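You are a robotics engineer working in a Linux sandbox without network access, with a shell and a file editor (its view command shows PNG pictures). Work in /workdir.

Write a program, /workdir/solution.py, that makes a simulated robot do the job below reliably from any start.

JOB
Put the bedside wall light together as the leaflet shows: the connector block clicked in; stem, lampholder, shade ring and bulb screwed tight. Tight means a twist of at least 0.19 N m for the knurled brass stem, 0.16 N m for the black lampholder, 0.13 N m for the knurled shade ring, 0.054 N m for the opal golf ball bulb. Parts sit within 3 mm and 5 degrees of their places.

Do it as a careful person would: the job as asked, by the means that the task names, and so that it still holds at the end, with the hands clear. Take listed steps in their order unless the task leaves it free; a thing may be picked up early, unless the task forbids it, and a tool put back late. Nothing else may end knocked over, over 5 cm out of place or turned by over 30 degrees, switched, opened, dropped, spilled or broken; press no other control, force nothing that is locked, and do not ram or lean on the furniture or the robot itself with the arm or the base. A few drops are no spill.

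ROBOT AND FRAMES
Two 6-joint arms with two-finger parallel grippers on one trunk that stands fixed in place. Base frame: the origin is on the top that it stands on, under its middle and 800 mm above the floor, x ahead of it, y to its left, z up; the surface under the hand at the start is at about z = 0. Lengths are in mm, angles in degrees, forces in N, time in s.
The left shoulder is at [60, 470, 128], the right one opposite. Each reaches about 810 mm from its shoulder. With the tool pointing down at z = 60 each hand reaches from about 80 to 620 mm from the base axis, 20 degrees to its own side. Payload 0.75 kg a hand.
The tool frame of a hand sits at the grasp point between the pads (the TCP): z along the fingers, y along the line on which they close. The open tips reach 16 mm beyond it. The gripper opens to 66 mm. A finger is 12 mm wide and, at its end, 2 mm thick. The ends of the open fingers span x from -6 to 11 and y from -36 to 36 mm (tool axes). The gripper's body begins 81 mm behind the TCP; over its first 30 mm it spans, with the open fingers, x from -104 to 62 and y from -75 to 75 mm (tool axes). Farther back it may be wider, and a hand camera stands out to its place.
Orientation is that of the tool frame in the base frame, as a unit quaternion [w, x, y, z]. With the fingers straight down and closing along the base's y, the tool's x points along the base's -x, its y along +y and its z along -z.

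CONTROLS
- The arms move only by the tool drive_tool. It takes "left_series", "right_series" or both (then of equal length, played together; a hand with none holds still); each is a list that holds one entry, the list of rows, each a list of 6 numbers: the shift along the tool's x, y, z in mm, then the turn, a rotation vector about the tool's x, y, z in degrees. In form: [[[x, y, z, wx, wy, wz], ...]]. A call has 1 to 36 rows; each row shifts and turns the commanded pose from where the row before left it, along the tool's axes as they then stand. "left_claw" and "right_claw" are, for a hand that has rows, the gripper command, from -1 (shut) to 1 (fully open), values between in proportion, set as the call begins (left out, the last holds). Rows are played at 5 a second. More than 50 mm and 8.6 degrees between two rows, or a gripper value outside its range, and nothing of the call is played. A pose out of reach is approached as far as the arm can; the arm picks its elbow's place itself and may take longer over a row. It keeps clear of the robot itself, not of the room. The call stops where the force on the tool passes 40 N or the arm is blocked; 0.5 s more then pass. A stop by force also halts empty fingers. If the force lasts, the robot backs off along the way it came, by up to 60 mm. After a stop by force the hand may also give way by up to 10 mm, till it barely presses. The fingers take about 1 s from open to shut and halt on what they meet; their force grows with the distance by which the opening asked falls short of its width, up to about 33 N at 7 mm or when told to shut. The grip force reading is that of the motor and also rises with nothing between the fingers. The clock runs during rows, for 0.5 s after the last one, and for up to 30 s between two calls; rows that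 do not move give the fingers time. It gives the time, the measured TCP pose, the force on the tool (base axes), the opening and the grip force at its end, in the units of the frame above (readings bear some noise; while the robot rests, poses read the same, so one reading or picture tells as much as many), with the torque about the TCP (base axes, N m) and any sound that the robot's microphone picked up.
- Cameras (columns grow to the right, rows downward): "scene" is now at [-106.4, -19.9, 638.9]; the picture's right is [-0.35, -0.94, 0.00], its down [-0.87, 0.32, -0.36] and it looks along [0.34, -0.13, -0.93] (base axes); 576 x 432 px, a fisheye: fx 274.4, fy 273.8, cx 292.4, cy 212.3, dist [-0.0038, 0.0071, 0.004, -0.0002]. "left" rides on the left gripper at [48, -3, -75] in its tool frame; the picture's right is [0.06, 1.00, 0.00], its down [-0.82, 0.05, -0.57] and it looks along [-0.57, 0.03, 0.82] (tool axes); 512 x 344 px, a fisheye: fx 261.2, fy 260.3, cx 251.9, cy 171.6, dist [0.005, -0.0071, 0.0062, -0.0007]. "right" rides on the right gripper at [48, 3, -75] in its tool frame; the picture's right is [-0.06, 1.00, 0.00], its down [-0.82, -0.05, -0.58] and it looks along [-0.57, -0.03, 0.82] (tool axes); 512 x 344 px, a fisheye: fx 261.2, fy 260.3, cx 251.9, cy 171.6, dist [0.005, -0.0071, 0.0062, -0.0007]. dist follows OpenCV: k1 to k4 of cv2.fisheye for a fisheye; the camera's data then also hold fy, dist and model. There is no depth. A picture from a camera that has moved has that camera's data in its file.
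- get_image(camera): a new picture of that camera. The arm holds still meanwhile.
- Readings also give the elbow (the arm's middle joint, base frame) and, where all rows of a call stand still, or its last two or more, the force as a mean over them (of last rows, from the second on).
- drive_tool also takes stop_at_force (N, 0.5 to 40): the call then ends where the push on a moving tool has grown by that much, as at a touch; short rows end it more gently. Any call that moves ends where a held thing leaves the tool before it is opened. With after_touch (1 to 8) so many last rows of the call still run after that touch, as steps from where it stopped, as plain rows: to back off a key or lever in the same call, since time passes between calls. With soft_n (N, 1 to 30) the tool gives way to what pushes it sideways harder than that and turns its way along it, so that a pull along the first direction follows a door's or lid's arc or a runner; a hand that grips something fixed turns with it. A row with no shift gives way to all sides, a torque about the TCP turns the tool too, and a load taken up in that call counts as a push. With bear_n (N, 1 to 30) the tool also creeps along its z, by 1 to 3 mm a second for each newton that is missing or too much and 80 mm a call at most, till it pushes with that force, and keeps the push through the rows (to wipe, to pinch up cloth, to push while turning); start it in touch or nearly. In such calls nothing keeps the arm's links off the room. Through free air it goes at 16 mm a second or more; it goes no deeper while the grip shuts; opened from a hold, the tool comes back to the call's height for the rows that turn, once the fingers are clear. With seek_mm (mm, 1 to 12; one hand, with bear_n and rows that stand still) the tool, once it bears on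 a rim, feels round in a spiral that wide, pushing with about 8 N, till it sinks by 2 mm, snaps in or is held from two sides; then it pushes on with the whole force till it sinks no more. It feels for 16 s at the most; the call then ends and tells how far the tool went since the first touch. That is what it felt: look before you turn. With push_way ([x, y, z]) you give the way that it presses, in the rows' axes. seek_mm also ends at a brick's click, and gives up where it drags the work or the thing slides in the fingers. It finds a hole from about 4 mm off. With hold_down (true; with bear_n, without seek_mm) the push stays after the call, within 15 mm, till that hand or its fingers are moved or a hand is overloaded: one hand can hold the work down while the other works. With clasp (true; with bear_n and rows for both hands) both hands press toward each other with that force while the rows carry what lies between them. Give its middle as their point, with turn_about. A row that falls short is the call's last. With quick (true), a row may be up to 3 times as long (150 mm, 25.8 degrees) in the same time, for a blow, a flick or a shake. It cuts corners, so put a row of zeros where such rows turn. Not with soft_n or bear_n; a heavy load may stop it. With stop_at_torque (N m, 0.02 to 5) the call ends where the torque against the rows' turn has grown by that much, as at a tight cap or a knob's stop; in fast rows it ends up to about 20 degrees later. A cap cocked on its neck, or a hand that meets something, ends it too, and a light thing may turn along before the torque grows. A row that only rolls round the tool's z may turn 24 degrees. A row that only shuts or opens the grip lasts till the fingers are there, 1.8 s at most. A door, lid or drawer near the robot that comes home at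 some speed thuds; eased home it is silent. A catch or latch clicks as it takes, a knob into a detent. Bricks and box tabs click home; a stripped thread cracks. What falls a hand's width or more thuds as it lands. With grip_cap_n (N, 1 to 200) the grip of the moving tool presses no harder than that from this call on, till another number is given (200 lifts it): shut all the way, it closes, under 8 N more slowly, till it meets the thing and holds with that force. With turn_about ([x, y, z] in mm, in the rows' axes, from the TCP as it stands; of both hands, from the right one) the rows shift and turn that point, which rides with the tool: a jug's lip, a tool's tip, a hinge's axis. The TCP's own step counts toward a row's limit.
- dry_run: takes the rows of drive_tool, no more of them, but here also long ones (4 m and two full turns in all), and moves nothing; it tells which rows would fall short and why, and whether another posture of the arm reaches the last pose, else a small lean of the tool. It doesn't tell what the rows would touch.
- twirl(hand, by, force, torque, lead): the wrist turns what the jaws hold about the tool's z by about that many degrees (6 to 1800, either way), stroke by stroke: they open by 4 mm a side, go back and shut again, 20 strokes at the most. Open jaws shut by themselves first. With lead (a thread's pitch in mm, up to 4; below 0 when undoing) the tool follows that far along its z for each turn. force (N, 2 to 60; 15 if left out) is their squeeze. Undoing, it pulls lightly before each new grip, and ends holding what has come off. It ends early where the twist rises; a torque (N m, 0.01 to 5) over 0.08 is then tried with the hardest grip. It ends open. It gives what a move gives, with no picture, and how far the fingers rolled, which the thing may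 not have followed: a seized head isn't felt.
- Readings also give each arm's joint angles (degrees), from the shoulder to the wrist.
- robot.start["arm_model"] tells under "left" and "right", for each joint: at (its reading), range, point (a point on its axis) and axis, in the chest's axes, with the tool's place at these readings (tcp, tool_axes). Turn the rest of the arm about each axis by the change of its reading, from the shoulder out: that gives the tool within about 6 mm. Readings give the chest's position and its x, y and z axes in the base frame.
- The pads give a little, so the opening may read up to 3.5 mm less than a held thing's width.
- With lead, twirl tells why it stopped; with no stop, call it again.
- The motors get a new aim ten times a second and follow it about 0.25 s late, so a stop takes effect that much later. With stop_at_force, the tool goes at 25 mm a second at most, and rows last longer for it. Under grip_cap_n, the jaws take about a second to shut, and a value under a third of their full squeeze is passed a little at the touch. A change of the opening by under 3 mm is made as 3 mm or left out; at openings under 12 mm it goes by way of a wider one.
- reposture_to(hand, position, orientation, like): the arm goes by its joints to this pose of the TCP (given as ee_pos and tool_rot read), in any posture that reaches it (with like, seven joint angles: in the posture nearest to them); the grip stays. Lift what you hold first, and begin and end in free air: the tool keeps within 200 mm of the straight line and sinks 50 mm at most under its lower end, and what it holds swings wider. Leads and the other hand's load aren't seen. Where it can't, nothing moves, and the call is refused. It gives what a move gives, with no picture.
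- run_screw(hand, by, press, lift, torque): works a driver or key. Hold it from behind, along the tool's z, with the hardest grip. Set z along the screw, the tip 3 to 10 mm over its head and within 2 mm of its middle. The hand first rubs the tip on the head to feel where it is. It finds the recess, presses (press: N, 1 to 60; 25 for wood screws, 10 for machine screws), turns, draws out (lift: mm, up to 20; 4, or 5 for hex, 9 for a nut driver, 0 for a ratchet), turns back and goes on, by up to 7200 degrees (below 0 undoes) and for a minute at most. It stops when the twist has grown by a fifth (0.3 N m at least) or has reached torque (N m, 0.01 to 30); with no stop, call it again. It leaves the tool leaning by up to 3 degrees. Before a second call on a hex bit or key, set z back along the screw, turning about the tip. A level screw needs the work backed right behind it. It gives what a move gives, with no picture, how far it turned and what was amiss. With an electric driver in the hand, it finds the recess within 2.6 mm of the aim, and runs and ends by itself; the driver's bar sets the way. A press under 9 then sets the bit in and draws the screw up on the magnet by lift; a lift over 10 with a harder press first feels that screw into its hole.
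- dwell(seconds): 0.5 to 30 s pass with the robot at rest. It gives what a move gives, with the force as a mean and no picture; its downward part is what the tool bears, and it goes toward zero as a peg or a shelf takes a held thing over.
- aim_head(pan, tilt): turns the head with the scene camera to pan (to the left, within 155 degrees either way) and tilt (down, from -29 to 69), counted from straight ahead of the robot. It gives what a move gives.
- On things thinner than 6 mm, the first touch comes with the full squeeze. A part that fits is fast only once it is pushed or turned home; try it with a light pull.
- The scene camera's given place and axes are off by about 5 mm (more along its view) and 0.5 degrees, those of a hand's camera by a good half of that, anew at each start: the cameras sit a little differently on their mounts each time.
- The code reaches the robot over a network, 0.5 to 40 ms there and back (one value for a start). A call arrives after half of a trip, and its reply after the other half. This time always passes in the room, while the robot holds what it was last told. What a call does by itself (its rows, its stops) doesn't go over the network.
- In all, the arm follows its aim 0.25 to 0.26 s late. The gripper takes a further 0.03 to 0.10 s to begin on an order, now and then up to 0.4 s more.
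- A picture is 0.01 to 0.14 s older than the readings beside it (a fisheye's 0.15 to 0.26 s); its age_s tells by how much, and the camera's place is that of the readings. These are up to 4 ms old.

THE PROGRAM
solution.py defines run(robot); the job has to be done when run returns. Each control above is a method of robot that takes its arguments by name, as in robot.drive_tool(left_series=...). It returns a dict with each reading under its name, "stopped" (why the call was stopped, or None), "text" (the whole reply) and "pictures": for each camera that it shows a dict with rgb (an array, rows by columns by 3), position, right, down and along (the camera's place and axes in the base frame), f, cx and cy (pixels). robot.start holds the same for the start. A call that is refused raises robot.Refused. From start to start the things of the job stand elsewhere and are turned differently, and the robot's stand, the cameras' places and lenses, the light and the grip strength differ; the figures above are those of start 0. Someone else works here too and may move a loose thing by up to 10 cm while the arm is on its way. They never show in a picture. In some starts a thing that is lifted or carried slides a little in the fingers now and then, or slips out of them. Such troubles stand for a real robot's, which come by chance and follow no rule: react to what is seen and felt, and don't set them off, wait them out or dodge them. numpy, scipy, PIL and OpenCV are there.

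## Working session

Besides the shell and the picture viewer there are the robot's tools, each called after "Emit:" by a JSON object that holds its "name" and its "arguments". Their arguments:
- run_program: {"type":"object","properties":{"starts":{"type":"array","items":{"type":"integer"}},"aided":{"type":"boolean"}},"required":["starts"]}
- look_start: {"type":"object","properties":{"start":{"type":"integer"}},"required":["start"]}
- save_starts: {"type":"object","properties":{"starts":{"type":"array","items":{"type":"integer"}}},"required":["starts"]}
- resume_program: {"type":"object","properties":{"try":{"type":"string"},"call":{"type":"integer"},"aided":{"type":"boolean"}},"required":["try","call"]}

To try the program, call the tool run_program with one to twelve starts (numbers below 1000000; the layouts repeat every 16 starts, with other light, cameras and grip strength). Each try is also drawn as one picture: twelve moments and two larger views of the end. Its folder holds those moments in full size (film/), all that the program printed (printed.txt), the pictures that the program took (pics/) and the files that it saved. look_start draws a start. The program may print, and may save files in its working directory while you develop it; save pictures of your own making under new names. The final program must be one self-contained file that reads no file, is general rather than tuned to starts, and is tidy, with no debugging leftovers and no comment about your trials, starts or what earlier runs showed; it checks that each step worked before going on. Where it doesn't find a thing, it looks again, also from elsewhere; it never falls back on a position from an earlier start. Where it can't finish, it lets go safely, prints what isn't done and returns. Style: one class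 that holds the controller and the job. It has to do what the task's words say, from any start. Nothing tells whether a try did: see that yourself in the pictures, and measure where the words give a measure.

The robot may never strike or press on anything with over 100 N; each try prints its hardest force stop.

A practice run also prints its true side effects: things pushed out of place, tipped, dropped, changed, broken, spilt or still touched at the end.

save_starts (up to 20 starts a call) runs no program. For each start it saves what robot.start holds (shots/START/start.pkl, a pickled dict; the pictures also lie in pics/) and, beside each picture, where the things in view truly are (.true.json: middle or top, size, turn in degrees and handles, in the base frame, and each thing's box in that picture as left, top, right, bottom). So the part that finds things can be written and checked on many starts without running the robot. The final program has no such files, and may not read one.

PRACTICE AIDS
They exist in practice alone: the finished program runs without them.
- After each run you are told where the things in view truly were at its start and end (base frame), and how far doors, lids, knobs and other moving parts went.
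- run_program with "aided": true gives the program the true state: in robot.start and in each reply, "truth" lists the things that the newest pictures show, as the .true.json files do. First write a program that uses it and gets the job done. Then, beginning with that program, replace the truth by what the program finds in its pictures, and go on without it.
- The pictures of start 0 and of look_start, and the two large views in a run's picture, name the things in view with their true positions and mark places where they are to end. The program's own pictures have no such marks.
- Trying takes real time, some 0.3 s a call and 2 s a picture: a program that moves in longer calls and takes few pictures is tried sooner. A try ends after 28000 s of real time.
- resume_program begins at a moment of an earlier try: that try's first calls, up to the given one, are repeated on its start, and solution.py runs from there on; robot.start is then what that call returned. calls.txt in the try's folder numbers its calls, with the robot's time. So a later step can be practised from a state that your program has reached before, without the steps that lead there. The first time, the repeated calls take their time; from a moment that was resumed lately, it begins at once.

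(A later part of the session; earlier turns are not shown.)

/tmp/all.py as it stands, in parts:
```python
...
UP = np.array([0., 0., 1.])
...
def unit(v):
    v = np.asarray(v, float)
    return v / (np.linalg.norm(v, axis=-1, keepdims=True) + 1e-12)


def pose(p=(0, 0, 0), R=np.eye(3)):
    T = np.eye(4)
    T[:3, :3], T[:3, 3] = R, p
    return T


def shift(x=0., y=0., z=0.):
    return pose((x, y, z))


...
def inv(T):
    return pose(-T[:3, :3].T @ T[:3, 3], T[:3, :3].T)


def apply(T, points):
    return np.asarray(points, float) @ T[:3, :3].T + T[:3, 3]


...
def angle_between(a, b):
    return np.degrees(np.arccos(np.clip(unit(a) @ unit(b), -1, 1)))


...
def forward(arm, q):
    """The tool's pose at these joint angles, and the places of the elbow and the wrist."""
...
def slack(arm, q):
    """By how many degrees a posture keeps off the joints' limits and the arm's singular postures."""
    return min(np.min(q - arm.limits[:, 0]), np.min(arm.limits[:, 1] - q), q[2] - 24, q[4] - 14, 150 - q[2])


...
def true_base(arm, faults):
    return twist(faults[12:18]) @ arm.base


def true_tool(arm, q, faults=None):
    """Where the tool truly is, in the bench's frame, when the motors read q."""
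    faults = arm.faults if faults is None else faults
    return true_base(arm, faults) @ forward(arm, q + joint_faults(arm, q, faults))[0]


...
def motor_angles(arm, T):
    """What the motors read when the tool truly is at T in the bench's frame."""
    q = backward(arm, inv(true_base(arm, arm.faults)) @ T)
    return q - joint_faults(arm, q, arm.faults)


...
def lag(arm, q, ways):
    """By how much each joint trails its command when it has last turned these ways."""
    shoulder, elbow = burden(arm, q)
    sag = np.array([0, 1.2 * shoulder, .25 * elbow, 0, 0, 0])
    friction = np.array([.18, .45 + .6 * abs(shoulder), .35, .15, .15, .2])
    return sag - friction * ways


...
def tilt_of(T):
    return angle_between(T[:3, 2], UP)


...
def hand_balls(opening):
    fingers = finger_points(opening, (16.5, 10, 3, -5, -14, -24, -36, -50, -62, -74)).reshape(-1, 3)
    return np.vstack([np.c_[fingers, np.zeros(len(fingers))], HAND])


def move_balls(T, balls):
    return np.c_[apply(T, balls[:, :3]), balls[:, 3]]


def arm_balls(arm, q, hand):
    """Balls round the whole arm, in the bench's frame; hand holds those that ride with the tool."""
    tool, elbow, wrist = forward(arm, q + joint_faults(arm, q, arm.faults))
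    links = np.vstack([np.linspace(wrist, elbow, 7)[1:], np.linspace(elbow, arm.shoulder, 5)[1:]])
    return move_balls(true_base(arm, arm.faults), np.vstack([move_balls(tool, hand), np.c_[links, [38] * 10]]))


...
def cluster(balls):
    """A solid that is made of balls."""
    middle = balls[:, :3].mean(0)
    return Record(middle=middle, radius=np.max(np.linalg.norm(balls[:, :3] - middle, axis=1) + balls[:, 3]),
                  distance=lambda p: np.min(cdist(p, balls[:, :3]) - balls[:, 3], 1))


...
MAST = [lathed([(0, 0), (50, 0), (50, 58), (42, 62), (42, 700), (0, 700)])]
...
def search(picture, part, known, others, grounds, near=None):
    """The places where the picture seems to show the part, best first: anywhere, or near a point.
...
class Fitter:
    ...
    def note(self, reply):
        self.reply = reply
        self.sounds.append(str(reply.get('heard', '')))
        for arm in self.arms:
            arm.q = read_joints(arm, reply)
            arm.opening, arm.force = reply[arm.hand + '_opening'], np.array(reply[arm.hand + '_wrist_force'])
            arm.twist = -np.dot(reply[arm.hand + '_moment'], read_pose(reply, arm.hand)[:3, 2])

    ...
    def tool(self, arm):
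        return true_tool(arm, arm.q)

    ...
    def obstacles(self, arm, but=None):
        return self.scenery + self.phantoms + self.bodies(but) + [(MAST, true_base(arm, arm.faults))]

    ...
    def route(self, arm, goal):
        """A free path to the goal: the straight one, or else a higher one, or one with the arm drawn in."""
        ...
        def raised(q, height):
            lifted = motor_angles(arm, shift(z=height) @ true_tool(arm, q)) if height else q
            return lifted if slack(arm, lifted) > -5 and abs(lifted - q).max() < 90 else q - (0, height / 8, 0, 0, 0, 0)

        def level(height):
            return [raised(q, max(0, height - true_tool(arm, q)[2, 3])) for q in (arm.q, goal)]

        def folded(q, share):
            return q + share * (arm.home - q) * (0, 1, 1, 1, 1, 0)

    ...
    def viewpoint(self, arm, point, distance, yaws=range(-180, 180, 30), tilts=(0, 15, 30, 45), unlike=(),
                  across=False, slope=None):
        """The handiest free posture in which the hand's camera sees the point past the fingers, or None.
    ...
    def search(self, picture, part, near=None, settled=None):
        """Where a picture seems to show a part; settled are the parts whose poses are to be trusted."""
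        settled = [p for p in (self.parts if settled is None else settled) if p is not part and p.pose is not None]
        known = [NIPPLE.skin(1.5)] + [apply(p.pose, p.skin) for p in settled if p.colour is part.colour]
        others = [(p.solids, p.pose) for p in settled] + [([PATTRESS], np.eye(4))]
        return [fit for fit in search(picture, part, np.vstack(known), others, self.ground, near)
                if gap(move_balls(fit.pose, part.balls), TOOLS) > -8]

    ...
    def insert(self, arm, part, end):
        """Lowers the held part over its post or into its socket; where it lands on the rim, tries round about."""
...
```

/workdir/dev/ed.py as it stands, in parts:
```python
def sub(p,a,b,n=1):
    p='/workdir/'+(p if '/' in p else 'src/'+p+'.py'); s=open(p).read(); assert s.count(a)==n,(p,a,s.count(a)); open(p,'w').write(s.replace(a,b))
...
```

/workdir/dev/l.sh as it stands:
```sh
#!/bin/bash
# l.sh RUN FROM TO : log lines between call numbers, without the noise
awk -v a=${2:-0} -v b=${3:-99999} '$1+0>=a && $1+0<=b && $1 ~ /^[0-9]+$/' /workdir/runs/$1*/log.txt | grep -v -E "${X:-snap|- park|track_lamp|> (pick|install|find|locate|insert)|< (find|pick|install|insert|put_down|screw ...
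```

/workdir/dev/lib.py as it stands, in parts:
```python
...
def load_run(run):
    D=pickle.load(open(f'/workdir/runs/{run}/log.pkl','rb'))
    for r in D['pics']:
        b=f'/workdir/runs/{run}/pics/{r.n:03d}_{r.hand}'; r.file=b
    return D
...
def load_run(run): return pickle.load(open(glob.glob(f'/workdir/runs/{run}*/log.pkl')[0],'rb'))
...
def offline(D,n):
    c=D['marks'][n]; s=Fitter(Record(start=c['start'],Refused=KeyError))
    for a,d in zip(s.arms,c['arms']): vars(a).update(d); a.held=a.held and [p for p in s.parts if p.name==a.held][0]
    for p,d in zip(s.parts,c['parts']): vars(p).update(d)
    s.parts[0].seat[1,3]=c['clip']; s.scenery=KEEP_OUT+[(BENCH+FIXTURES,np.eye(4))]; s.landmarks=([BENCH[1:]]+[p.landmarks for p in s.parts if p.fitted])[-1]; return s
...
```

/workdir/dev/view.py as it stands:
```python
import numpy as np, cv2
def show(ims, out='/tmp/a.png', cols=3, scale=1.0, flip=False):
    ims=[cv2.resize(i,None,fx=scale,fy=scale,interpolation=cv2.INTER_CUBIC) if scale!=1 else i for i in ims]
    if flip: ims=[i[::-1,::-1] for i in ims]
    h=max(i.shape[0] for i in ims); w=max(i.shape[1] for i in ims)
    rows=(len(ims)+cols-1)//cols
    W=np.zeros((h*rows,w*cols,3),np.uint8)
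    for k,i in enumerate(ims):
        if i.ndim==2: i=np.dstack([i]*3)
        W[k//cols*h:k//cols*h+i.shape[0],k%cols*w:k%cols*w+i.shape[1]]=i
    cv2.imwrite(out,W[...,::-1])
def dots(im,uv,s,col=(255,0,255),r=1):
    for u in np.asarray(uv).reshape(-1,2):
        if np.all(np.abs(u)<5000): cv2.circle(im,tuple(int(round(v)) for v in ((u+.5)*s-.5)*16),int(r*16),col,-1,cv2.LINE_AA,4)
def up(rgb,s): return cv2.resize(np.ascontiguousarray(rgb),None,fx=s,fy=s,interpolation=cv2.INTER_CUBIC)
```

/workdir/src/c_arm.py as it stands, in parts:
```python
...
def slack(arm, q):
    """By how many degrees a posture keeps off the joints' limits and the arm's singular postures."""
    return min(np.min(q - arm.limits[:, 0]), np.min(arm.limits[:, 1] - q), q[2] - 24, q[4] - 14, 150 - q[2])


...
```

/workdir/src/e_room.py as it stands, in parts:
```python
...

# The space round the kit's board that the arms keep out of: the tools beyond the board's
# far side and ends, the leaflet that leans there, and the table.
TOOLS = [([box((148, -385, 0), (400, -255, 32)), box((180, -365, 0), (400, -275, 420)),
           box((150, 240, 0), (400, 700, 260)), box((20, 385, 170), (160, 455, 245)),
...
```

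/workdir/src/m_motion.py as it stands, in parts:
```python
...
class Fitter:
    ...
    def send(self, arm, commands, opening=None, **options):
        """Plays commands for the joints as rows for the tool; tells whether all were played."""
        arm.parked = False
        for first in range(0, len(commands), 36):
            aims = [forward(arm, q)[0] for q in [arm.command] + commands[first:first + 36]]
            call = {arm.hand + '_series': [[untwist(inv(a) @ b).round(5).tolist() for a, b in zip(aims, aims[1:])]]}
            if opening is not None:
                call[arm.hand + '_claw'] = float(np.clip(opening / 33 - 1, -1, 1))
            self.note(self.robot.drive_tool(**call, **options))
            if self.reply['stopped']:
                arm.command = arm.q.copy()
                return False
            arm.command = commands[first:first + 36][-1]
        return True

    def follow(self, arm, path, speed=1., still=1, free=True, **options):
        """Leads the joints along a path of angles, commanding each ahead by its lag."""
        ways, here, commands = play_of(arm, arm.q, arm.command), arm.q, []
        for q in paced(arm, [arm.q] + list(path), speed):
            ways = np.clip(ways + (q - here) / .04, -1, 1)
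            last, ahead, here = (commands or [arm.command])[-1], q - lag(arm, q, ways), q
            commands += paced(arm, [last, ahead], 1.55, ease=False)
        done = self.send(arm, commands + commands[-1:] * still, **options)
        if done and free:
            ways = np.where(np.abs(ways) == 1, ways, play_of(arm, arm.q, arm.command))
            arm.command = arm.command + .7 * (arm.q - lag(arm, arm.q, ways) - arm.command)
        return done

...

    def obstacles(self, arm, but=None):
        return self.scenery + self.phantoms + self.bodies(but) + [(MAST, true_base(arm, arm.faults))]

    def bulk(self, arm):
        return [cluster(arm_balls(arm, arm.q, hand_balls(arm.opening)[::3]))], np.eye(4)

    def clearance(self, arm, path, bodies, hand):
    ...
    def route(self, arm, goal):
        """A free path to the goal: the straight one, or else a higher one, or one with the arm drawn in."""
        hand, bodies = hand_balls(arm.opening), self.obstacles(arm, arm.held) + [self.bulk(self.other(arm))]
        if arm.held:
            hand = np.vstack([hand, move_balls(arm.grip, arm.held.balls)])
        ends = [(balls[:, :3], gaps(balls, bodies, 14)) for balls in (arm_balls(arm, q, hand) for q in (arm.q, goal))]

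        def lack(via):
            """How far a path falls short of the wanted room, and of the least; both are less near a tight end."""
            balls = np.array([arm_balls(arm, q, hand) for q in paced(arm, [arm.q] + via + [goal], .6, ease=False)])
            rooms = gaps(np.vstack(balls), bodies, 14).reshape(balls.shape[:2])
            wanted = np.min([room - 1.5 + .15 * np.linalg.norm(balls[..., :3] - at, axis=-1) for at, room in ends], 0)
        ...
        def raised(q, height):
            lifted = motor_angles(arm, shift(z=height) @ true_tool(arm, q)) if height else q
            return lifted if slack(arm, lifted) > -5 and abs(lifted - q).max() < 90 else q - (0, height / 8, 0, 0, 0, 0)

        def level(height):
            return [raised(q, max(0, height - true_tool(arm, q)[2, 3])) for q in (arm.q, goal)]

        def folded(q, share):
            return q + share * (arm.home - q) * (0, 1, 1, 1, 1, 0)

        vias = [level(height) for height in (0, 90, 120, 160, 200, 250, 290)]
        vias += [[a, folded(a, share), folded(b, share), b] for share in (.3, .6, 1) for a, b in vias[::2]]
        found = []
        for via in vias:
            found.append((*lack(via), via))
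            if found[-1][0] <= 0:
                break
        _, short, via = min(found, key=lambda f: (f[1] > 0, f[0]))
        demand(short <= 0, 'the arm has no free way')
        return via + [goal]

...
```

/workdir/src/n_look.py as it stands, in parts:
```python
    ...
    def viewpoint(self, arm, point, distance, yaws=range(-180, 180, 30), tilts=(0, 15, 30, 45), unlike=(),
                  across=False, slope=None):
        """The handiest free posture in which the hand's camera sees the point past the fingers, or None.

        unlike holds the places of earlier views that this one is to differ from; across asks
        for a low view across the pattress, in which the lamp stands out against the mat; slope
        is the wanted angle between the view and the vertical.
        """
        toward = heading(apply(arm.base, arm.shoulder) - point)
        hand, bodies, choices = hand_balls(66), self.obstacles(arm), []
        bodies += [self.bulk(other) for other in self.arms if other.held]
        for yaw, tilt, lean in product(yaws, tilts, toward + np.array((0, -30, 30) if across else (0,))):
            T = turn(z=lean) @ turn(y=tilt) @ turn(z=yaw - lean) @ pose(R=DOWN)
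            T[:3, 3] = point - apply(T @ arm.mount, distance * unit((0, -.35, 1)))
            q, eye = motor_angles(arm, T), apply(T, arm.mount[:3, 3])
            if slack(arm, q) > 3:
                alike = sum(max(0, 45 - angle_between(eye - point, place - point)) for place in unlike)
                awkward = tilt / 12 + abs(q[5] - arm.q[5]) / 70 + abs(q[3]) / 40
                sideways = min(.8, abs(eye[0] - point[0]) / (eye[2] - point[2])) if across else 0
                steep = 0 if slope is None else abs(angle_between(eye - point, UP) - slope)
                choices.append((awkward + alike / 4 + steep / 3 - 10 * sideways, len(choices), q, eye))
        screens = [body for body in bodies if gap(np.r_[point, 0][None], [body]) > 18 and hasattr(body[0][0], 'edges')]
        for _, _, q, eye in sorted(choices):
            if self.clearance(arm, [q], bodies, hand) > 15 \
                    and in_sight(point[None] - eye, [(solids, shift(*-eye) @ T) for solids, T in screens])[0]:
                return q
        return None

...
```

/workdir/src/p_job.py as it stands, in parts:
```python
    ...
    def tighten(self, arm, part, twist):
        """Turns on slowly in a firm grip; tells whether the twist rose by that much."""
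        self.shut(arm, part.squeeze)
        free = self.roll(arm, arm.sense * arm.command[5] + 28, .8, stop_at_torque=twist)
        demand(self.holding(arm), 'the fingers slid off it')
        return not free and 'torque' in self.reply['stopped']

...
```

```bash
cd /workdir && cat > /tmp/t2.py <<'E'
import pickle,glob,re,collections,sys
sys.path.insert(0,'dev')
exec(open('dev/lib.py').read())
for run in ('026_start6','027_start10','029_start24','028_start30'):
    D=load_run(run); n=0
    for i,(name,k,r) in enumerate(D['calls']):
        for key in r:
            if 'out of reach' in key:
                n+=1
                if n>7: continue
                hand=key.split()[0]; rows=len(k[hand+'_series'][0])
                print(run,i+1,hand,'rows',rows,'dt %.1f'%(r['time']-D['calls'][i-1][2]['time']),r[key], r[hand+'_joint angles'])
E
python3 /tmp/t2.py | cut -c1-260; X='zzz' dev/l.sh 028_start30 496 512
```

```text
026_start6 255 right rows 17 dt 3.1 row 12 (row 12: joint 6 at its end (1 is at the shoulder); short by 4.0 mm and 4.0 degrees) [79.8, 6.2, 0.0, 107.7, -50.8, 48.7, -175.1]
027_start10 191 right rows 4 dt 1.7 row 1 (row 1: the arm can't take that pose from this posture; short by 0.0 mm and 3.0 degrees) [63.6, 30.2, 0.0, 79.1, 2.1, 70.4, -27.0]
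 497 1082 - shut [r [89.4 -344.5 41.6] t46 r138 o43.4 F[-1.3 -0.4 -0.3] tw0.03] 
 499 1085 . snap right [32.4 -277.9 88.1] sd [3.3 1.7] [7.4 -0.9] True
 499 1085 - measure_held fit(0.84 of 46 x[-0.5 0.8 0.0 -0.9 0.1 -0.1]) bulb: mine [100.8 -354.9 59.1] t60.1 ERR [0.8 1.1 1.1] t61 y-152 grip <[-11.5 1.3 57.6] t165.2 h-2> 
 499 1085 < pick 
 499 1085 > install move(bulb right tilt 15 w 45 final True <[120.7 -382.2 9.7] t61.7 h132> -> <[0.0 0.0 132.0] t0.0 h165>)
 499 1085 > insert right bulb <[0.0 0.0 132.0] t0.0 h165>
 502 1098 . snap right [21.6 -5.3 301.4] sd [3.3 1.7] [7.4 -0.9] True
 502 1098 - measure_held fit(0.77 of 43 x[-0.4 -1.2 -3.4 -0.8 0.1 0.0]) bulb: mine [-3.8 2.2 200.9] t1.2 ERR [-0.8 0.2 0.9] t2 y52 grip <[-11.9 0.8 54.2] t165.3 h-5> 
 502 1098 - carry [r [-6.1 2.6 218.0] t15 r-92 foot [-3.8 1.4 162.6] t1.2 o42.4 F[-1.4 -5.7 -2.1] tw-0.02] 
 503 1098 . snap right [21.4 -5.9 301.3] SIGHT sd [3.3 1.6] [7.4 -1.4] True
 505 1100 . snap left [-112.6 154.1 240.1] SIGHT sd [3.4 1.5] [-14.1 5.2] True
 505 1100 - measure_held fit(0.77 of 76 x[-0.3 -0.1 0.2 3.4 -1.2 0.4]) bulb: mine [-4.2 2.6 200.7] t2.4 ERR [-0.2 0.6 0.7] t2 y52 grip <[-13.0 -2.1 54.1] t164.0 h7> 
 507 1102 . snap right [21.3 -5.8 301.2] SIGHT sd [3.3 1.6] [7.3 -1.5] True
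 508 1102 . snap left [-111.6 154.0 240.4] SIGHT sd [3.3 1.5] [-13.9 5.2] True
 508 1102 - measure_held fit(0.77 of 78 x[-0.2 -0.1 -0.2 1.0 -0.8 0.1]) bulb: mine [-4.6 2.9 200.7] t3.6 ERR [-0.6 0.9 0.7] t2 y52 grip <[-13.9 -3.0 53.6] t163.1 h10> Traceback (most recent call last):
  File "/tmp/t2.py", line 12, in <module>
    print(run,i+1,hand,'rows',rows,'dt %.1f'%(r['time']-D['calls'][i-1][2]['time']),r[key], r[hand+'_joint angles'])
                                                        ~~~~~~~~~~~~~~~~~~^^^^^^^^
KeyError: 'time'
```

```bash
cd /workdir && sed -i "s/D\['calls'\]\[i-1\]\[2\]\['time'\]/D['calls'][i-1][2].get('time',0)/" /tmp/t2.py && python3 /tmp/t2.py | cut -c1-260; python3 - <<'E'
import sys
sys.path.insert(0,'/workdir/dev')
exec(open('/workdir/dev/lib.py').read())
D=load_run('028_start30')
s=offline(D,max(n for n in D['marks'] if n<504))
r=D['calls'][503][2]; s.note(r)
for k in r:
    if k!='text': print(k,r[k])
L,R=s.arms
for a in s.arms: print(a.hand,a.q, s.tool(a)[:3,3], tilt_of(s.tool(a)), s.tool(a)[:3,:3].round(2).tolist())
bl=arm_balls(L,L.q,hand_balls(66)); br=arm_balls(R,R.q,hand_balls(42))
d=cdist(bl[:,:3],br[:,:3])-bl[:,3:]-br[:,3]
i,j=np.unravel_index(d.argmin(),d.shape); print(d.min(), i,j,len(bl), apply(inv(s.tool(L)),bl[i,:3]),bl[i,3], apply(inv(s.tool(R)),br[j,:3]),br[j,3])
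E
```

```text
026_start6 255 right rows 17 dt 3.1 row 12 (row 12: joint 6 at its end (1 is at the shoulder); short by 4.0 mm and 4.0 degrees) [79.8, 6.2, 0.0, 107.7, -50.8, 48.7, -175.1]
027_start10 191 right rows 4 dt 1.7 row 1 (row 1: the arm can't take that pose from this posture; short by 0.0 mm and 3.0 degrees) [63.6, 30.2, 0.0, 79.1, 2.1, 70.4, -27.0]
027_start10 815 right rows 24 dt 1720.2 row 17 (row 17: the arm would meet the robot's body; short by 3.0 mm and 5.0 degrees) [-105.4, -65.8, 0.0, 145.1, 12.7, 99.4, -78.7]
027_start10 880 right rows 22 dt 1882.2 row 19 (row 19: the arm would meet the robot's body; short by 10.0 mm and 3.0 degrees) [-118.8, -70.4, 0.0, 139.3, 16.4, 113.3, -80.4]
029_start24 571 right rows 29 dt 1179.1 row 8 (row 8: joint 5 at its end (1 is at the shoulder); short by 8.0 mm and 0.0 degrees) [41.0, 17.3, 0.0, 79.0, -15.0, 125.0, -21.8]
029_start24 576 right rows 36 dt 1186.0 row 1 (row 1: joint 5 at its end (1 is at the shoulder); short by 31.0 mm and 6.0 degrees) [40.9, 17.1, 0.0, 78.8, -15.1, 125.1, -22.3]
029_start24 577 right rows 28 dt 4.3 row 19 (row 19: the arm would meet the other arm; short by 6.0 mm and 1.0 degrees) [45.8, 17.3, 0.0, 79.3, -9.8, 108.5, -16.3]
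029_start24 580 right rows 29 dt 1192.7 row 7 (row 7: the arm would meet the other arm; short by 12.0 mm and 2.0 degrees) [45.7, 14.1, 0.0, 85.1, -6.6, 111.4, -14.5]
029_start24 581 right rows 30 dt 3.1 row 12 (row 12: the arm would meet the other arm; short by 10.0 mm and 2.0 degrees) [45.9, 11.3, 0.0, 84.6, -3.1, 112.4, -14.6]
029_start24 609 right rows 29 dt 1253.2 row 8 (row 8: joint 5 at its end (1 is at the shoulder); short by 17.0 mm and 0.0 degrees) [40.4, 17.7, 0.0, 78.7, -13.9, 125.0, -20.9]
029_start24 614 right rows 36 dt 1260.3 row 1 (row 1: joint 5 at its end (1 is at the shoulder); short by 29.0 mm and 6.0 degrees) [40.4, 17.4, 0.0, 78.6, -14.4, 125.0, -20.9]
028_start30 504 left rows 13 dt 1100.5 row 10 (row 10: the arm would meet the other arm; short by 27.0 mm and 4.0 degrees) [71.2, -10.0, 0.0, 114.7, 2.7, 36.3, -1.2]
028_start30 506 right rows 6 dt 1102.2 row 2 (row 2: the arm would meet the other arm; short by 3.0 mm and 1.0 degrees) [74.5, 30.0, 0.0, 50.5, -15.6, 96.7, -91.6]
028_start30 509 right rows 5 dt 1104.0 row 2 (row 2: the arm would meet the other arm; short by 5.0 mm and 2.0 degrees) [74.5, 30.0, 0.0, 50.5, -15.6, 96.7, -91.6]
028_start30 510 right rows 5 dt 1.0 row 2 (row 2: the arm would meet the other arm; short by 5.0 mm and 2.0 degrees) [74.5, 30.0, 0.0, 50.5, -15.6, 96.7, -91.6]
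028_start30 511 right rows 5 dt 0.9 row 2 (row 2: the arm would meet the other arm; short by 4.0 mm and 1.0 degrees) [74.5, 30.0, 0.0, 50.5, -15.6, 96.7, -91.6]
028_start30 512 right rows 5 dt 1.0 row 2 (row 2: the arm would meet the other arm; short by 4.0 mm and 1.0 degrees) [74.5, 30.0, 0.0, 50.5, -15.6, 96.7, -91.6]
028_start30 513 right rows 5 dt 0.9 row 2 (row 2: the arm would meet the other arm; short by 4.0 mm and 1.0 degrees) [74.5, 30.0, 0.0, 50.5, -15.6, 96.7, -91.6]
stopped None
time 1100.5
left_ee_pos [190.9, 68.2, 202.3]
left_tool_rot [0.262, 0.546, 0.768, -0.207]
left_wrist_force [-2.5, 4.7, -0.8]
left_moment [0.16, 0.1, 0.01]
left_opening 65.6
left_grasp_force 0.0
left_joint angles [71.2, -10.0, 0.0, 114.7, 2.7, 36.3, -1.2]
left_elbow [61.9, 464.0, 434.2]
left hand out of reach, approached as far as the arm can row 10 (row 10: the arm would meet the other arm; short by 27.0 mm and 4.0 degrees)
right_ee_pos [246.6, 3.1, 215.5]
right_tool_rot [-0.004, 0.981, -0.139, 0.136]
right_wrist_force [-1.7, -3.8, -1.3]
right_moment [0.02, -0.02, -0.02]
right_opening 42.4
right_grasp_force 13.6
right_joint angles [74.5, 29.9, 0.0, 50.5, -15.6, 96.7, -91.6]
right_elbow [114.0, -276.0, 357.8]
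left joints allow a turn about the tool's z of [170.0, -170.0]
chest position [-0.1, 0.1, 128.0]
chest axes [[1.0, 0.0, 0.0], [0.0, 1.0, 0.0], [0.0, 0.0, 1.0]]
head pan, tilt [0.1, 60.0]
left [ 71.2   -9.95 114.69   2.69  36.28  -1.21] [-79.1   70.08 217.67] 135.97098259442964 [[-0.33, 0.93, 0.18], [0.65, 0.36, -0.67], [-0.69, -0.11, -0.72]]
right [ 74.48  29.94  50.55 -15.58  96.72 -91.6 ] [ -6.21   2.79 217.98] 165.0377749717249 [[0.94, -0.25, 0.25], [-0.24, -0.97, -0.06], [0.26, -0.0, -0.97]]
20.642386666304162 49 176 191 [-29. -59. -62.] 0.0 [ -92.    0. -120.] 26.0
```

```bash
cd /workdir && python3 - <<'E'
import sys
sys.path.insert(0,'/workdir/dev')
exec(open('/workdir/dev/lib.py').read())
D=load_run('027_start10')
s=offline(D,max(n for n in D['marks'] if n<815))
for n in (815,880,191):
    r=D['calls'][n-1][2]; s.note(r); R=s.arms[1]
    T,e,w=forward(R,R.q)
    b=move_balls(T,hand_balls(66))
    d=np.hypot(*(b[:,:2]-R.shoulder[:2]).T)-b[:,3]
    i=d.argmin(); print(n,R.q,'tool',T[:3,3],'tilt',tilt_of(T),'wrist',w,'elbow',e,'shoulder',R.shoulder,'min radial',d.min(),b[i], 'low ones', d[b[:,2]-b[:,3]<190].min() if np.any(b[:,2]-b[:,3]<190) else None)
print(D['calls'][190][1], D['calls'][189][2].get('stopped'),D['calls'][189][1].keys())
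print(R.limits, R.home)
for n in (812,813,814): print(n,D['calls'][n-1][0],D['calls'][n-1][2].get('refused'))
E
X=zzz dev/l.sh 027_start10 808 818; X=zzz dev/l.sh 027_start10 186 193; grep -h -E "\- (hover|lower|carry)" runs/029_start{17,18,20,21,23,35}/log.txt runs/028_start{25,26,27,35,38}/log.txt | python3 -c "
import sys,re,numpy as np,collections
d=collections.defaultdict(list)
for l in sys.stdin:
    k=re.search(r'- (\w+)',l).group(1); F=np.array(re.search(r'F\[(.*?)\]',l).group(1).split(),float); d[k].append(F)
for k,v in d.items():
    v=np.array(v); print(k,len(v),'norm pct',np.percentile(np.linalg.norm(v,axis=1),[50,90,99,100]).round(1),'z',np.percentile(v[:,2],[0,1,50,99,100]).round(1))
"
```

```text
815 [-105.44  -65.83  145.08   12.72   99.4   -78.66] tool [  88.71 -528.95  166.18] tilt 167.409432427736 wrist [  47.92 -513.74  361.1 ] elbow [ 126.4  -229.64  305.17] shoulder [  60. -470.  128.] min radial 4.251855090052237 [  60.25 -479.25  264.96    5.  ] low ones 28.032555777801207
880 [-118.82  -70.41  139.29   16.46  113.27  -80.38] tool [ 102.21 -501.13  200.21] tilt 164.615773112347 wrist [  51.73 -485.02  392.77] elbow [ 186.65 -239.83  284.7 ] shoulder [  60. -470.  128.] min radial -20.839128149399958 [  51.66 -485.    393.04   38.  ] low ones 56.28907315558175
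191 [ 63.63  30.18  79.11   2.1   70.39 -26.97] tool [269.96 -30.97  58.71] tilt 177.99293974446007 wrist [275.64 -35.06 258.31] elbow [ 149.86 -288.74  357.44] shoulder [  60. -470.  128.] min radial 429.41672031265654 [272.25 -80.68 141.68  14.  ] low ones 429.41672031265654
{'right_series': [[[0.0, 0.0, 0.0, 0.0, 0.0, 0.0], [0.0, 0.0, 0.0, 0.0, 0.0, 0.0], [0.0, 0.0, 0.0, 0.0, 0.0, 0.0], [0.0, 0.0, 0.0, 0.0, 0.0, 0.0]]], 'right_claw': 1.0, 'grip_cap_n': 200} None dict_keys(['right_series'])
[[-175.  175.]
 [-104.   70.]
 [   2.  178.]
 [-175.  175.]
 [-105.  126.]
 [-175.  175.]] [107.53 -30.35 116.96   0.    93.38   0.53]
812 get_image None
813 drive_tool None
814 get_image None
 808 1705 . snap right [-241.9 -349.4 257.6] sd [3.3 1.4] [-14.5 25.6] True
 808 1705 < locate False shade ring: unknown; true [-24.6 -20.4 148.0] 
 810 1709 . snap right [-53.2 -411.8 261.8] sd [3.3 1.4] [-14.5 25.6] True
 812 1712 . snap right [71.8 -251.5 264.0] sd [3.3 1.4] [-14.5 25.6] True
 812 1712 > locate shade ring [-37.4 -568.0 18.0]
 814 1715 . snap right [-82.7 -468.4 233.1] sd [3.3 1.4] [-14.5 25.6] True
 816 1720 . snap right [-240.7 -468.6 232.0] sd [3.3 1.4] [-14.5 25.6] True
 816 1720 < locate False shade ring: mine [-127.7 -497.6 24.5] t91.5 ERR [-103.0 -477.2 -123.5] t26 y94 
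 818 1726 . snap right [-44.7 -408.1 265.5] sd [3.3 1.4] [-14.5 25.6] True
 818 1726 > locate shade ring [-13.7 281.8 27.7]
 187 366 - hover [r [4.3 -0.4 71.0] t0 r-27 foot [3.8 -3.0 44.4] t0.5 o55.4 F[-3.5 4.7 -3.5] tw0.05] 
 188 368 - lower <[4.1 0.3 37.9] t0.6 h89> [r [4.3 2.5 64.5] t1 r-27 foot [4.1 0.3 37.9] t0.6 o55.4 F[2.4 16.0 4.9] tw0.02] 
 188 368 < insert <[4.1 0.3 30.0] t0.0 h90> [r [4.3 2.5 64.5] t1 r-27 foot [4.1 0.3 37.9] t0.6 o55.4 F[2.4 16.0 4.9] tw0.02] 
 189 370 - lower <[4.7 1.5 30.4] t0.7 h90> [r [4.9 3.7 57.0] t1 r-27 foot [4.7 1.5 30.4] t0.7 o55.1 F[-1.4 16.5 5.9] tw0.01] 
 191 373 - release [r [4.6 3.8 56.6] t1 r-27 o66.0 F[0.1 2.6 0.4] tw0.04] 
 193 376 - withdraw [r [15.9 -10.3 96.2] t2 r-29 o66.0 F[-0.7 -2.2 -3.4] tw-0.03] 
 193 376 < install 
 193 376 == MARK inspect brass cover
 193 376 > inspect brass cover
carry 116 norm pct [ 8.9 13.9 16.5 16.8] z [-5.1 -5.   0.6  3.9  4.1]
hover 146 norm pct [ 5.7 13.6 15.6 16.7] z [-6.3 -5.6  1.   4.2  9.8]
lower 242 norm pct [ 6.2 13.7 17.6 19.8] z [-4.  -1.   3.9 16.  19.1]
```

```bash
cd /workdir && cat dev/ed.py; python3 - <<'E'
exec(open('/workdir/dev/ed.py').read())
sub('m_motion','''            if self.reply['stopped']:
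                arm.command = arm.q.copy()
                return False
''','''            if self.reply['stopped'] or 'out of reach' in self.reply['text']:
                arm.command = arm.q - (0 if self.reply['stopped'] else lag(arm, arm.q, 0))
                return False
''')
sub('m_motion','''            last, ahead, here = (commands or [arm.command])[-1], q - lag(arm, q, ways), q
''','''            last, ahead, here = (commands or [arm.command])[-1], limited(arm, q - lag(arm, q, ways)), q
''')
sub('c_arm','''    return min(np.min(q - arm.limits[:, 0]), np.min(arm.limits[:, 1] - q), q[2] - 24, q[4] - 14, 150 - q[2])
''','''    return min(np.min(q - arm.limits[:, 0]), np.min(arm.limits[:, 1] - q), q[1] + 52, q[2] - 24, 150 - q[2], q[4] - 14)


def limited(arm, q):
    return np.clip(q, arm.limits[:, 0] + 1.5, arm.limits[:, 1] - 1.5)
''')
sub('c_arm',"keeps off the joints' limits and the arm's singular postures.","keeps off the joints' limits, the arm's own foot and its singular postures.")
sub('m_motion','''    def obstacles(self, arm, but=None):
        return self.scenery + self.phantoms + self.bodies(but) + [(MAST, true_base(arm, arm.faults))]

    def bulk(self, arm):
        return [cluster(arm_balls(arm, arm.q, hand_balls(arm.opening)[::3]))], np.eye(4)
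''','''    def obstacles(self, arm, but=None):
        """What an arm keeps clear of, with the other arm parked or else about to lower what it holds."""
        other = self.other(arm)
        claim = bulk(other, other.q, (0, 25)) if other.held else bulk(other, other.home)
        return self.scenery + self.phantoms + self.bodies(but) + [(MAST, true_base(arm, arm.faults)), claim]
''')
sub('e_room','''

# The space round the kit's board''','''

def bulk(arm, q, sinks=(0,)):
    """The space that an arm claims in a posture, at each of these depths under it."""
    balls = arm_balls(arm, q, hand_balls(66))
    return [cluster(np.vstack([balls + (0, 0, -sink, 18) for sink in sinks]))], np.eye(4)


# The space round the kit's board''')
sub('n_look','''        bodies += [self.bulk(other) for other in self.arms if other.held]
''','')
sub('m_motion','''        """A free path to the goal: the straight one, or else a higher one, or one with the arm drawn in."""
        hand, bodies = hand_balls(arm.opening), self.obstacles(arm, arm.held) + [self.bulk(self.other(arm))]
''','''        """A free path to the goal: the straight one, or else a higher one, or one with the arm drawn in or away."""
        hand, other = hand_balls(arm.opening), self.other(arm)
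        bodies = self.obstacles(arm, arm.held) + [bulk(other, other.q)]
''')
sub('m_motion','''            return lifted if slack(arm, lifted) > -5 and abs(lifted - q).max() < 90 else q - (0, height / 8, 0, 0, 0, 0)
''','''            near = slack(arm, lifted) > -5 and abs(lifted - q).max() < 90
            return limited(arm, lifted) if near else q - (0, height / 8, 0, 0, 0, 0)
''')
sub('m_motion','''        found = []
        for via in vias:''','''        for away in (60 * unit(true_base(arm, arm.faults)[:3, 1] * arm.side), -60 * self.tool(arm)[:3, 2]):
            q = limited(arm, motor_angles(arm, shift(*away) @ self.tool(arm)))
            vias += [[q, raised(q, rise), folded(raised(q, rise), .6), level(250)[1]] for rise in (0, 80)]
        found = []
        for via in vias:''')
sub('p_job',"return not free and 'torque' in self.reply['stopped']","return not free and 'torque grew' in self.reply['text']")
E
grep -n "no free way" runs/029_start24/log.txt | head -3; X=zzz dev/l.sh 029_start24 565 625 | grep -v snap | cut -c1-170
```

```text
def sub(p,a,b,n=1):
    p='/workdir/'+(p if '/' in p else 'src/'+p+'.py'); s=open(p).read(); assert s.count(a)==n,(p,a,s.count(a)); open(p,'w').write(s.replace(a,b))
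def between(p,a,b,new):
    p='/workdir/'+(p if '/' in p else 'src/'+p+'.py'); s=open(p).read(); i=s.index(a); j=s.index(b,i+1) if b else len(s); open(p,'w').write(s[:i]+new+s[j:])
785: 659 1350     XX park the arm has no free way [l [ -84.0 -287.5  266.1] t68 r105 o66.0 F[-0.1 -7.8  5.1] tw-0.09]
793: 662 1354    XX park the arm has no free way [l [ -84.8 -287.6  266.4] t68 r105 o66.0 F[-0.4 -6.4  4.1] tw-0.04]
797: 662 1354 XX park the arm has no free way [l [ -84.8 -287.6  266.4] t68 r105 o66.0 F[-0.4 -6.4  4.1] tw-0.04]
 568 1175 - shut [r [12.6 -345.6 36.5] t46 r-15 o43.4 F[-1.6 -1.1 1.7] tw0.04] 
 570 1177 - measure_held fit(0.76 of 74 x[3.8 -0.2 -3.7 0.2 -1.4 -0.0]) bulb: mine [3.5 -357.4 59.5] t59.1 ERR [-4.7 -1.4 1.5] t59 y-149 grip <[15.0 -0.3 53.2] t166.5 h17
 570 1177 < pick 
 570 1177 > install move(bulb right tilt 15 w 45 final True <[-19.8 -385.7 8.3] t60.9 h52> -> <[0.0 0.0 132.0] t0.0 h60>)
 570 1177 > insert right bulb <[0.0 0.0 132.0] t0.0 h60>
 572 1179 - measure_held fit(0.61 of 75 x[-0.4 0.3 -0.1 0.2 0.2 0.0]) bulb: mine [7.0 -353.6 218.5] t58.8 ERR [-4.2 -0.7 0.5] t58 y-149 grip <[14.8 -0.2 53.1] t166.3 h178
 572 1179 - carry [r [16.1 -341.3 225.7] t45 r-22 foot [-12.2 -380.2 198.7] t58.8 o42.2 F[0.4 -0.5 -4.9] tw0.01] 
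 575 1185 - measure_held fit(0.60 of 78 x[-0.7 0.1 1.2 -0.1 0.4 0.0]) bulb: mine [6.9 -353.6 218.7] t58.8 ERR [-5.3 -0.8 -0.3] t58 y-149 grip <[14.3 -0.0 54.2] t165.9 h17
 579 1190 - measure_held fit(0.82 of 79 x[1.2 -0.1 -1.0 -1.1 -0.3 0.1]) bulb: mine [17.4 -291.3 178.3] t41.9 ERR [-3.6 -0.6 0.3] t42 y-141 grip <[15.2 0.7 53.3] t166.2 h-
 581 1193 !! stopped in row 13 (right hand): the force on the tool passed its limit at 40 N (the readings are from after the stop) (hand on the other arm); the commanded 
 581 1196 XX hover the hand met something [r [-17.9 -292.4 211.1] t31 r-15 foot [-44.9 -322.3 173.0] t44.4 o42.2 F[1.9 0.4 1.9] tw0.02]
 581 1196 > recover move(bulb right tilt 15 w 45 final True <[-19.8 -385.7 8.3] t60.9 h52> -> <[0.0 0.0 132.0] t0.0 h60>)
 582 1198 > put_down right <[-19.8 -385.7 8.3] t60.9 h52>
 583 1203 - park 
 585 1206 - measure_held fit(0.71 of 75 x[-0.1 -0.2 -0.5 0.9 -0.2 -0.1]) bulb: mine [1.1 -358.9 62.0] t60.0 ERR [-5.1 -0.9 1.0] t60 y-149 grip <[14.9 -0.2 52.9] t166.5 h1
 585 1206 - carry [r [10.3 -346.4 68.5] t47 r-16 foot [-18.8 -385.4 42.9] t60.0 o42.2 F[0.5 0.4 2.0] tw0.03] 
 587 1209 - hover [r [11.0 -346.5 39.5] t47 r-15 foot [-19.1 -385.1 14.5] t60.7 o42.2 F[-5.3 -4.4 1.7] tw-0.00] 
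 588 1211 - lower <[-19.5 -385.8 9.2] t60.9 h52> [r [10.8 -347.3 34.0] t47 r-14 foot [-19.5 -385.8 9.2] t60.9 o42.2 F[2.8 2.1 9.4] tw0.04] 
 590 1213 - release [r [10.3 -347.7 33.8] t48 r-14 o61.1 F[1.2 0.8 3.3] tw-0.00] 
 592 1217 - withdraw [r [30.4 -321.1 63.4] t48 r-15 o66.0 F[-1.3 -1.4 0.7] tw-0.00] 
 592 1217 < put_down [r [30.4 -321.1 63.4] t48 r-15 o66.0 F[-1.3 -1.4 0.7] tw-0.00] 
 592 1217 < recover 
 592 1217 == MARK find bulb
 592 1217 > find bulb
 592 1217 > locate bulb [1.2 -359.5 27.0]
 596 1226 < locate True bulb: mine [1.0 -359.8 27.5] t60.7 ERR [-5.3 -0.9 0.5] t60 y-152 cpu 3
 596 1226 < find cpu 3
 596 1226 - choose_move move(bulb right tilt 15 w 45 final True <[-20.4 -385.5 8.8] t60.7 h50> -> <[0.0 0.0 132.0] t0.0 h60>) 
 596 1226 > track_lamp left
 596 1226 < track_lamp 
 596 1226 > track_lamp right
 596 1226 < track_lamp 
 596 1226 > pick move(bulb right tilt 15 w 45 final True <[-20.4 -385.5 8.8] t60.7 h50> -> <[0.0 0.0 132.0] t0.0 h60>)
 598 1237 - confirm (<[-20.2 -386.0 8.7] t60.9 h51>,0.3) [r [34.2 -319.3 70.0] t45 r-15 o66.0 F[-5.5 -5.3 0.8] tw0.07] bulb: mine [0.9 -360.0 27.4] t60.9 ERR [-5.4 -1.1 0
 602 1241 - confirm (<[-20.0 -386.0 8.8] t60.7 h51>,0.2) [r [23.8 -332.8 53.8] t46 r-15 o66.0 F[-6.5 -4.8 2.0] tw-0.01] bulb: mine [0.9 -359.9 27.5] t60.7 ERR [-5.4 -1.0 
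 606 1249 - shut [r [12.2 -344.8 37.9] t45 r-15 o43.4 F[0.6 0.9 0.1] tw0.03] 
 608 1251 - measure_held fit(0.76 of 82 x[-0.1 -0.2 -0.9 0.6 -0.0 -0.1]) bulb: mine [1.5 -358.5 57.3] t60.7 ERR [-4.7 -0.5 1.3] t60 y-152 grip <[15.8 -0.4 56.8] t164.7 h1
 608 1251 < pick 
 608 1251 > install move(bulb right tilt 15 w 45 final True <[-20.4 -385.5 8.8] t60.7 h50> -> <[0.0 0.0 132.0] t0.0 h60>)
 608 1251 > insert right bulb <[0.0 0.0 132.0] t0.0 h60>
 610 1253 - measure_held fit(0.65 of 82 x[0.1 0.2 0.0 0.2 0.1 -0.0]) bulb: mine [5.8 -355.0 213.7] t60.4 ERR [-4.4 -1.1 0.7] t60 y-151 grip <[16.0 -0.4 56.8] t164.6 h178>
 610 1253 - carry [r [16.8 -340.6 223.7] t45 r-21 foot [-14.4 -381.5 194.8] t60.4 o43.4 F[0.0 -0.5 -5.8] tw0.02] 
 613 1259 - measure_held fit(0.59 of 91 x[-0.6 0.1 1.1 -0.1 0.2 0.0]) bulb: mine [5.9 -355.1 214.1] t60.2 ERR [-4.3 -1.2 0.1] t60 y-151 grip <[15.5 -0.2 57.9] t164.4 h179
 617 1265 - measure_held fit(0.69 of 81 x[0.9 -0.3 -0.5 -0.5 0.4 0.1]) bulb: mine [3.5 -256.6 160.1] t38.9 ERR [-2.9 -0.6 0.1] t38 y-141 grip <[16.7 -0.2 57.2] t164.0 h-1
 619 1268 !! stopped in row 9 (right hand): the force on the tool passed its limit at 44 N (the readings are from after the stop) (hand on the other arm); the commanded p
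 619 1270 XX hover the hand met something [r [-9.7 -324.2 196.6] t34 r-13 foot [-40.4 -358.7 158.9] t50.4 o43.4 F[2.1 1.5 1.9] tw-0.02]
 619 1270 > recover move(bulb right tilt 15 w 45 final True <[-20.4 -385.5 8.8] t60.7 h50> -> <[0.0 0.0 132.0] t0.0 h60>)
 620 1272 > put_down right <[-20.4 -385.5 8.8] t60.7 h50>
 621 1278 - park 
 623 1280 - measure_held fit(0.73 of 82 x[0.1 0.0 -0.8 0.3 -0.7 -0.0]) bulb: mine [0.2 -360.2 61.8] t59.6 ERR [-5.1 -1.2 0.8] t59 y-152 grip <[16.2 -0.4 56.6] t164.8 h179
 623 1280 - carry [r [11.6 -346.1 71.5] t44 r-15 foot [-20.9 -385.6 42.3] t59.6 o43.4 F[1.5 1.1 3.1] tw0.01] 
 624 1282 - hover [r [12.0 -346.7 44.0] t46 r-14 foot [-21.1 -386.6 16.0] t60.9 o43.4 F[-1.2 -1.4 3.1] tw-0.00] 
 625 1284 - lower <[-20.4 -386.0 9.1] t60.8 h50> [r [12.6 -346.1 37.2] t46 r-14 foot [-20.4 -386.0 9.1] t60.8 o43.4 F[1.4 0.4 8.5] tw0.04] 
```

```bash
cd /workdir && python3 - <<'E'
exec(open('/workdir/dev/ed.py').read())
sub('m_motion',"(60 * unit(true_base(arm, arm.faults)[:3, 1] * arm.side), -60 * self.tool(arm)[:3, 2])","(60 * arm.side * arm.base[:3, 1], -60 * self.tool(arm)[:3, 2])")
E
tail -8 dev/lib.py | cut -c1-200; cat >> dev/lib.py <<'E'
def state(D,n):
    """the Fitter as it was after call n"""
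    s=offline(D,max(m for m in D['marks'] if m<=n)); s.note([c[2] for c in D['calls'][:n-D['base']] if 'time' in c[2]][-1])
    r=[p for p in D['pics'] if p.n<=n][-1]
    for p in s.parts: p.pose=r.poses[p.name]; p.fitted=p.name in r.fitted
    for a in s.arms:
        mine=[p for p in D['pics'] if p.n<=n and p.hand==a.hand]; a.command=a.q.copy(); a.parked=abs(a.q-a.home).max()<4
        a.held=mine and mine[-1].held and [p for p in s.parts if p.name==mine[-1].held][0] or None
        if a.held: a.grip=mine[-1].grip
    return s
E
cat > /tmp/t3.py <<'E'
import sys
exec(open('/workdir/dev/lib.py').read())
D=load_run('029_start24'); s=state(D,659)
L,R=s.arms
print([(a.q,a.held and a.held.name,s.tool(a)[:3,3]) for a in s.arms])
for held in (R.held,None):
  R.held=held
  for a in s.arms:
    t=time.time()
    try: print(a.hand,np.array(s.route(a,a.home)).round(0).tolist(),'%.1f'%(time.time()-t))
    except RuntimeError as e: print(a.hand,e)
for f in sorted(glob.glob('runs/02[89]_*')):
    D=load_run(f[5:]+'/../'+f[5:]); seen=set()
    for i,r in enumerate(D['pics']):
        if r.hand!='scene' and r.held in ('shade','bulb') and r.held not in seen and np.hypot(*r.poses[r.held][:2,3])<20:
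            seen.add(r.held); s=state(D,r.n); arm=[a for a in s.arms if a.held][0]; o=s.other(arm); part=arm.held
            o.q=o.home
            for scale in (1,1.25,1.6):
                q=s.viewpoint(o,part.pose[:3,3].copy(),scale*(125+part.radius),tilts=(20,35,50,65),slope=part.watched)
                if q is not None: break
            eye=apply(true_tool(o,q),o.mount[:3,3]); nxt=[p for p in D['pics'][i:] if p.hand==o.hand]
            was=nxt[0].pose[:3,3] if nxt else eye*0
            try: s.route(o,q); ok=''
            except RuntimeError as e: ok=e
            print(f[5:],part.name,scale,eye.round(0),'slope %.0f'%angle_between(eye-part.pose[:3,3],UP),'was',was.round(0),'%.0f'%angle_between(was-part.pose[:3,3],UP),ok)
E
python3 /tmp/t3.py
```

```text
    elif r.hand!='scene': hide_fingers(p,r.mount,r.opening)
    return p
def offline(D,n):
    c=D['marks'][n]; s=Fitter(Record(start=c['start'],Refused=KeyError))
    for a,d in zip(s.arms,c['arms']): vars(a).update(d); a.held=a.held and [p for p in s.parts if p.name==a.held][0]
    for p,d in zip(s.parts,c['parts']): vars(p).update(d)
    s.parts[0].seat[1,3]=c['clip']; s.scenery=KEEP_OUT+[(BENCH+FIXTURES,np.eye(4))]; s.landmarks=([BENCH[1:]]+[p.landmarks for p in s.parts if p.fitted])[-1]; return s
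def pic_at(D,n): return [r for r in D['pics'] if r.n==n][0]
[(array([  78.17,   44.97,   37.09,   -3.17,   29.51, -104.9 ]), None, array([ -84.05, -287.53,  266.06])), (array([ 41.59,   2.31, 103.03,   6.34, 124.81,  -4.98]), 'bulb', array([-102.43, -362.98,  229.67]))]
left the arm has no free way
right the arm has no free way
left the arm has no free way
right the arm has no free way
028_start25 bulb 1.25 [-95. 159. 246.] slope 66 was [-80. 130. 227.] 67 
028_start26 bulb 1.25 [-82. 166. 246.] slope 66 was [-66. 137. 229.] 66 
028_start27 bulb 1.25 [-100.  157.  247.] slope 66 was [-83. 128. 229.] 67 
028_start30 bulb 1.6 [-104.  217.  268.] slope 65 was [-113.  154.  240.] 67 
028_start38 bulb 1.25 [-57. 177. 250.] slope 65 was [-47. 148. 226.] 68 
029_start17 bulb 1.25 [-84. 164. 247.] slope 65 was [-67. 133. 226.] 67 Traceback (most recent call last):
  File "/tmp/t3.py", line 21, in <module>
    eye=apply(true_tool(o,q),o.mount[:3,3]); nxt=[p for p in D['pics'][i:] if p.hand==o.hand]
              ~~~~~~~~~^^^^^
  File "/tmp/all.py", line 470, in true_tool
    return true_base(arm, faults) @ forward(arm, q + joint_faults(arm, q, faults))[0]
                                                     ~~~~~~~~~~~~^^^^^^^^^^^^^^^^
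  File "/tmp/all.py", line 460, in joint_faults
    return faults[:6] + np.r_[0, faults[18:] * (np.array(burden(arm, q)) - .9), 0, 0, 0]
                                                         ~~~~~~^^^^^^^^
  File "/tmp/all.py", line 455, in burden
    upper, fore = np.sin(np.radians([q[1] + arm.crank, q[1] + q[2]]))
                                     ~^^^
TypeError: 'NoneType' object is not subscriptable
```

```bash
cd /workdir && cat > /tmp/t4.py <<'E'
import sys
exec(open('/workdir/dev/lib.py').read())
for f in sorted(glob.glob('runs/02[6-9]_*')):
    D=pickle.load(open(f+'/log.pkl','rb')); s=offline(D,min(D['marks'])); L,R=s.arms; ok=[];bad=[]
    for a in s.arms: a.faults=0*a.faults
    for i,(name,k,r) in enumerate(D['calls']):
        if name!='drive_tool' or 'time' not in r: continue
        if np.linalg.norm(np.subtract(r['left_ee_pos'],r['right_ee_pos']))>330: continue
        s.note(r)
        bl=arm_balls(L,L.q,hand_balls(L.opening)); br=arm_balls(R,R.q,hand_balls(R.opening))
        d=cdist(bl[:,:3],br[:,:3])-bl[:,3:]-br[:,3]; a,b=np.unravel_index(d.argmin(),d.shape)
        (bad if 'would meet the other' in r['text'] else ok).append((round(d.min(),1),i+1,int(a),int(b)))
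    print(f[5:],'ok',[(float(x[0]),)+x[1:] for x in sorted(ok)[:1]],'bad',[(float(x[0]),)+x[1:] for x in sorted(bad)[:2]+sorted(bad)[-3:]])
E
python3 /tmp/t4.py
```

```text
026_start1 ok [(23.6, 589, 0, 85)] bad []
026_start13 ok [(26.8, 519, 0, 87)] bad []
026_start2 ok [(20.5, 544, 0, 81)] bad []
026_start3 ok [] bad []
026_start4 ok [(16.5, 461, 60, 65)] bad []
026_start5 ok [(30.1, 596, 0, 93)] bad []
026_start6 ok [(20.0, 625, 60, 89)] bad []
026_start7 ok [(29.3, 596, 60, 71)] bad []
027_start10 ok [(105.1, 743, 60, 79)] bad []
027_start11 ok [] bad []
027_start12 ok [(63.0, 610, 91, 136)] bad []
027_start14 ok [] bad []
027_start19 ok [] bad []
027_start22 ok [] bad []
027_start8 ok [(110.5, 520, 1, 83)] bad []
027_start9 ok [] bad []
028_start24 ok [(170.8, 310, 121, 120)] bad []
028_start25 ok [(44.1, 678, 60, 65)] bad []
028_start26 ok [(39.8, 538, 60, 67)] bad []
028_start27 ok [(16.8, 519, 60, 71)] bad []
028_start28 ok [(103.1, 382, 61, 85)] bad []
028_start30 ok [(-9.5, 583, 176, 123)] bad [(-1.7, 542, 176, 123), (1.3, 543, 176, 123), (8.8, 524, 176, 179), (9.2, 504, 176, 179), (9.2, 520, 176, 179)]
028_start35 ok [(89.9, 408, 61, 73)] bad []
028_start38 ok [(34.4, 525, 60, 61)] bad []
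029_start17 ok [(21.1, 616, 0, 85)] bad []
029_start18 ok [(21.9, 634, 25, 176)] bad []
029_start20 ok [(18.2, 523, 60, 65)] bad []
029_start21 ok [(34.9, 546, 0, 17)] bad []
029_start23 ok [(16.2, 559, 60, 77)] bad []
029_start24 ok [(-7.7, 582, 174, 135)] bad [(-7.3, 581, 174, 135), (-5.6, 656, 77, 174), (-0.9, 654, 52, 154), (0.3, 655, 46, 136), (1.4, 618, 52, 154)]
029_start28 ok [(26.1, 639, 60, 83)] bad []
029_start35 ok [(5.3, 582, 1, 81)] bad []
```

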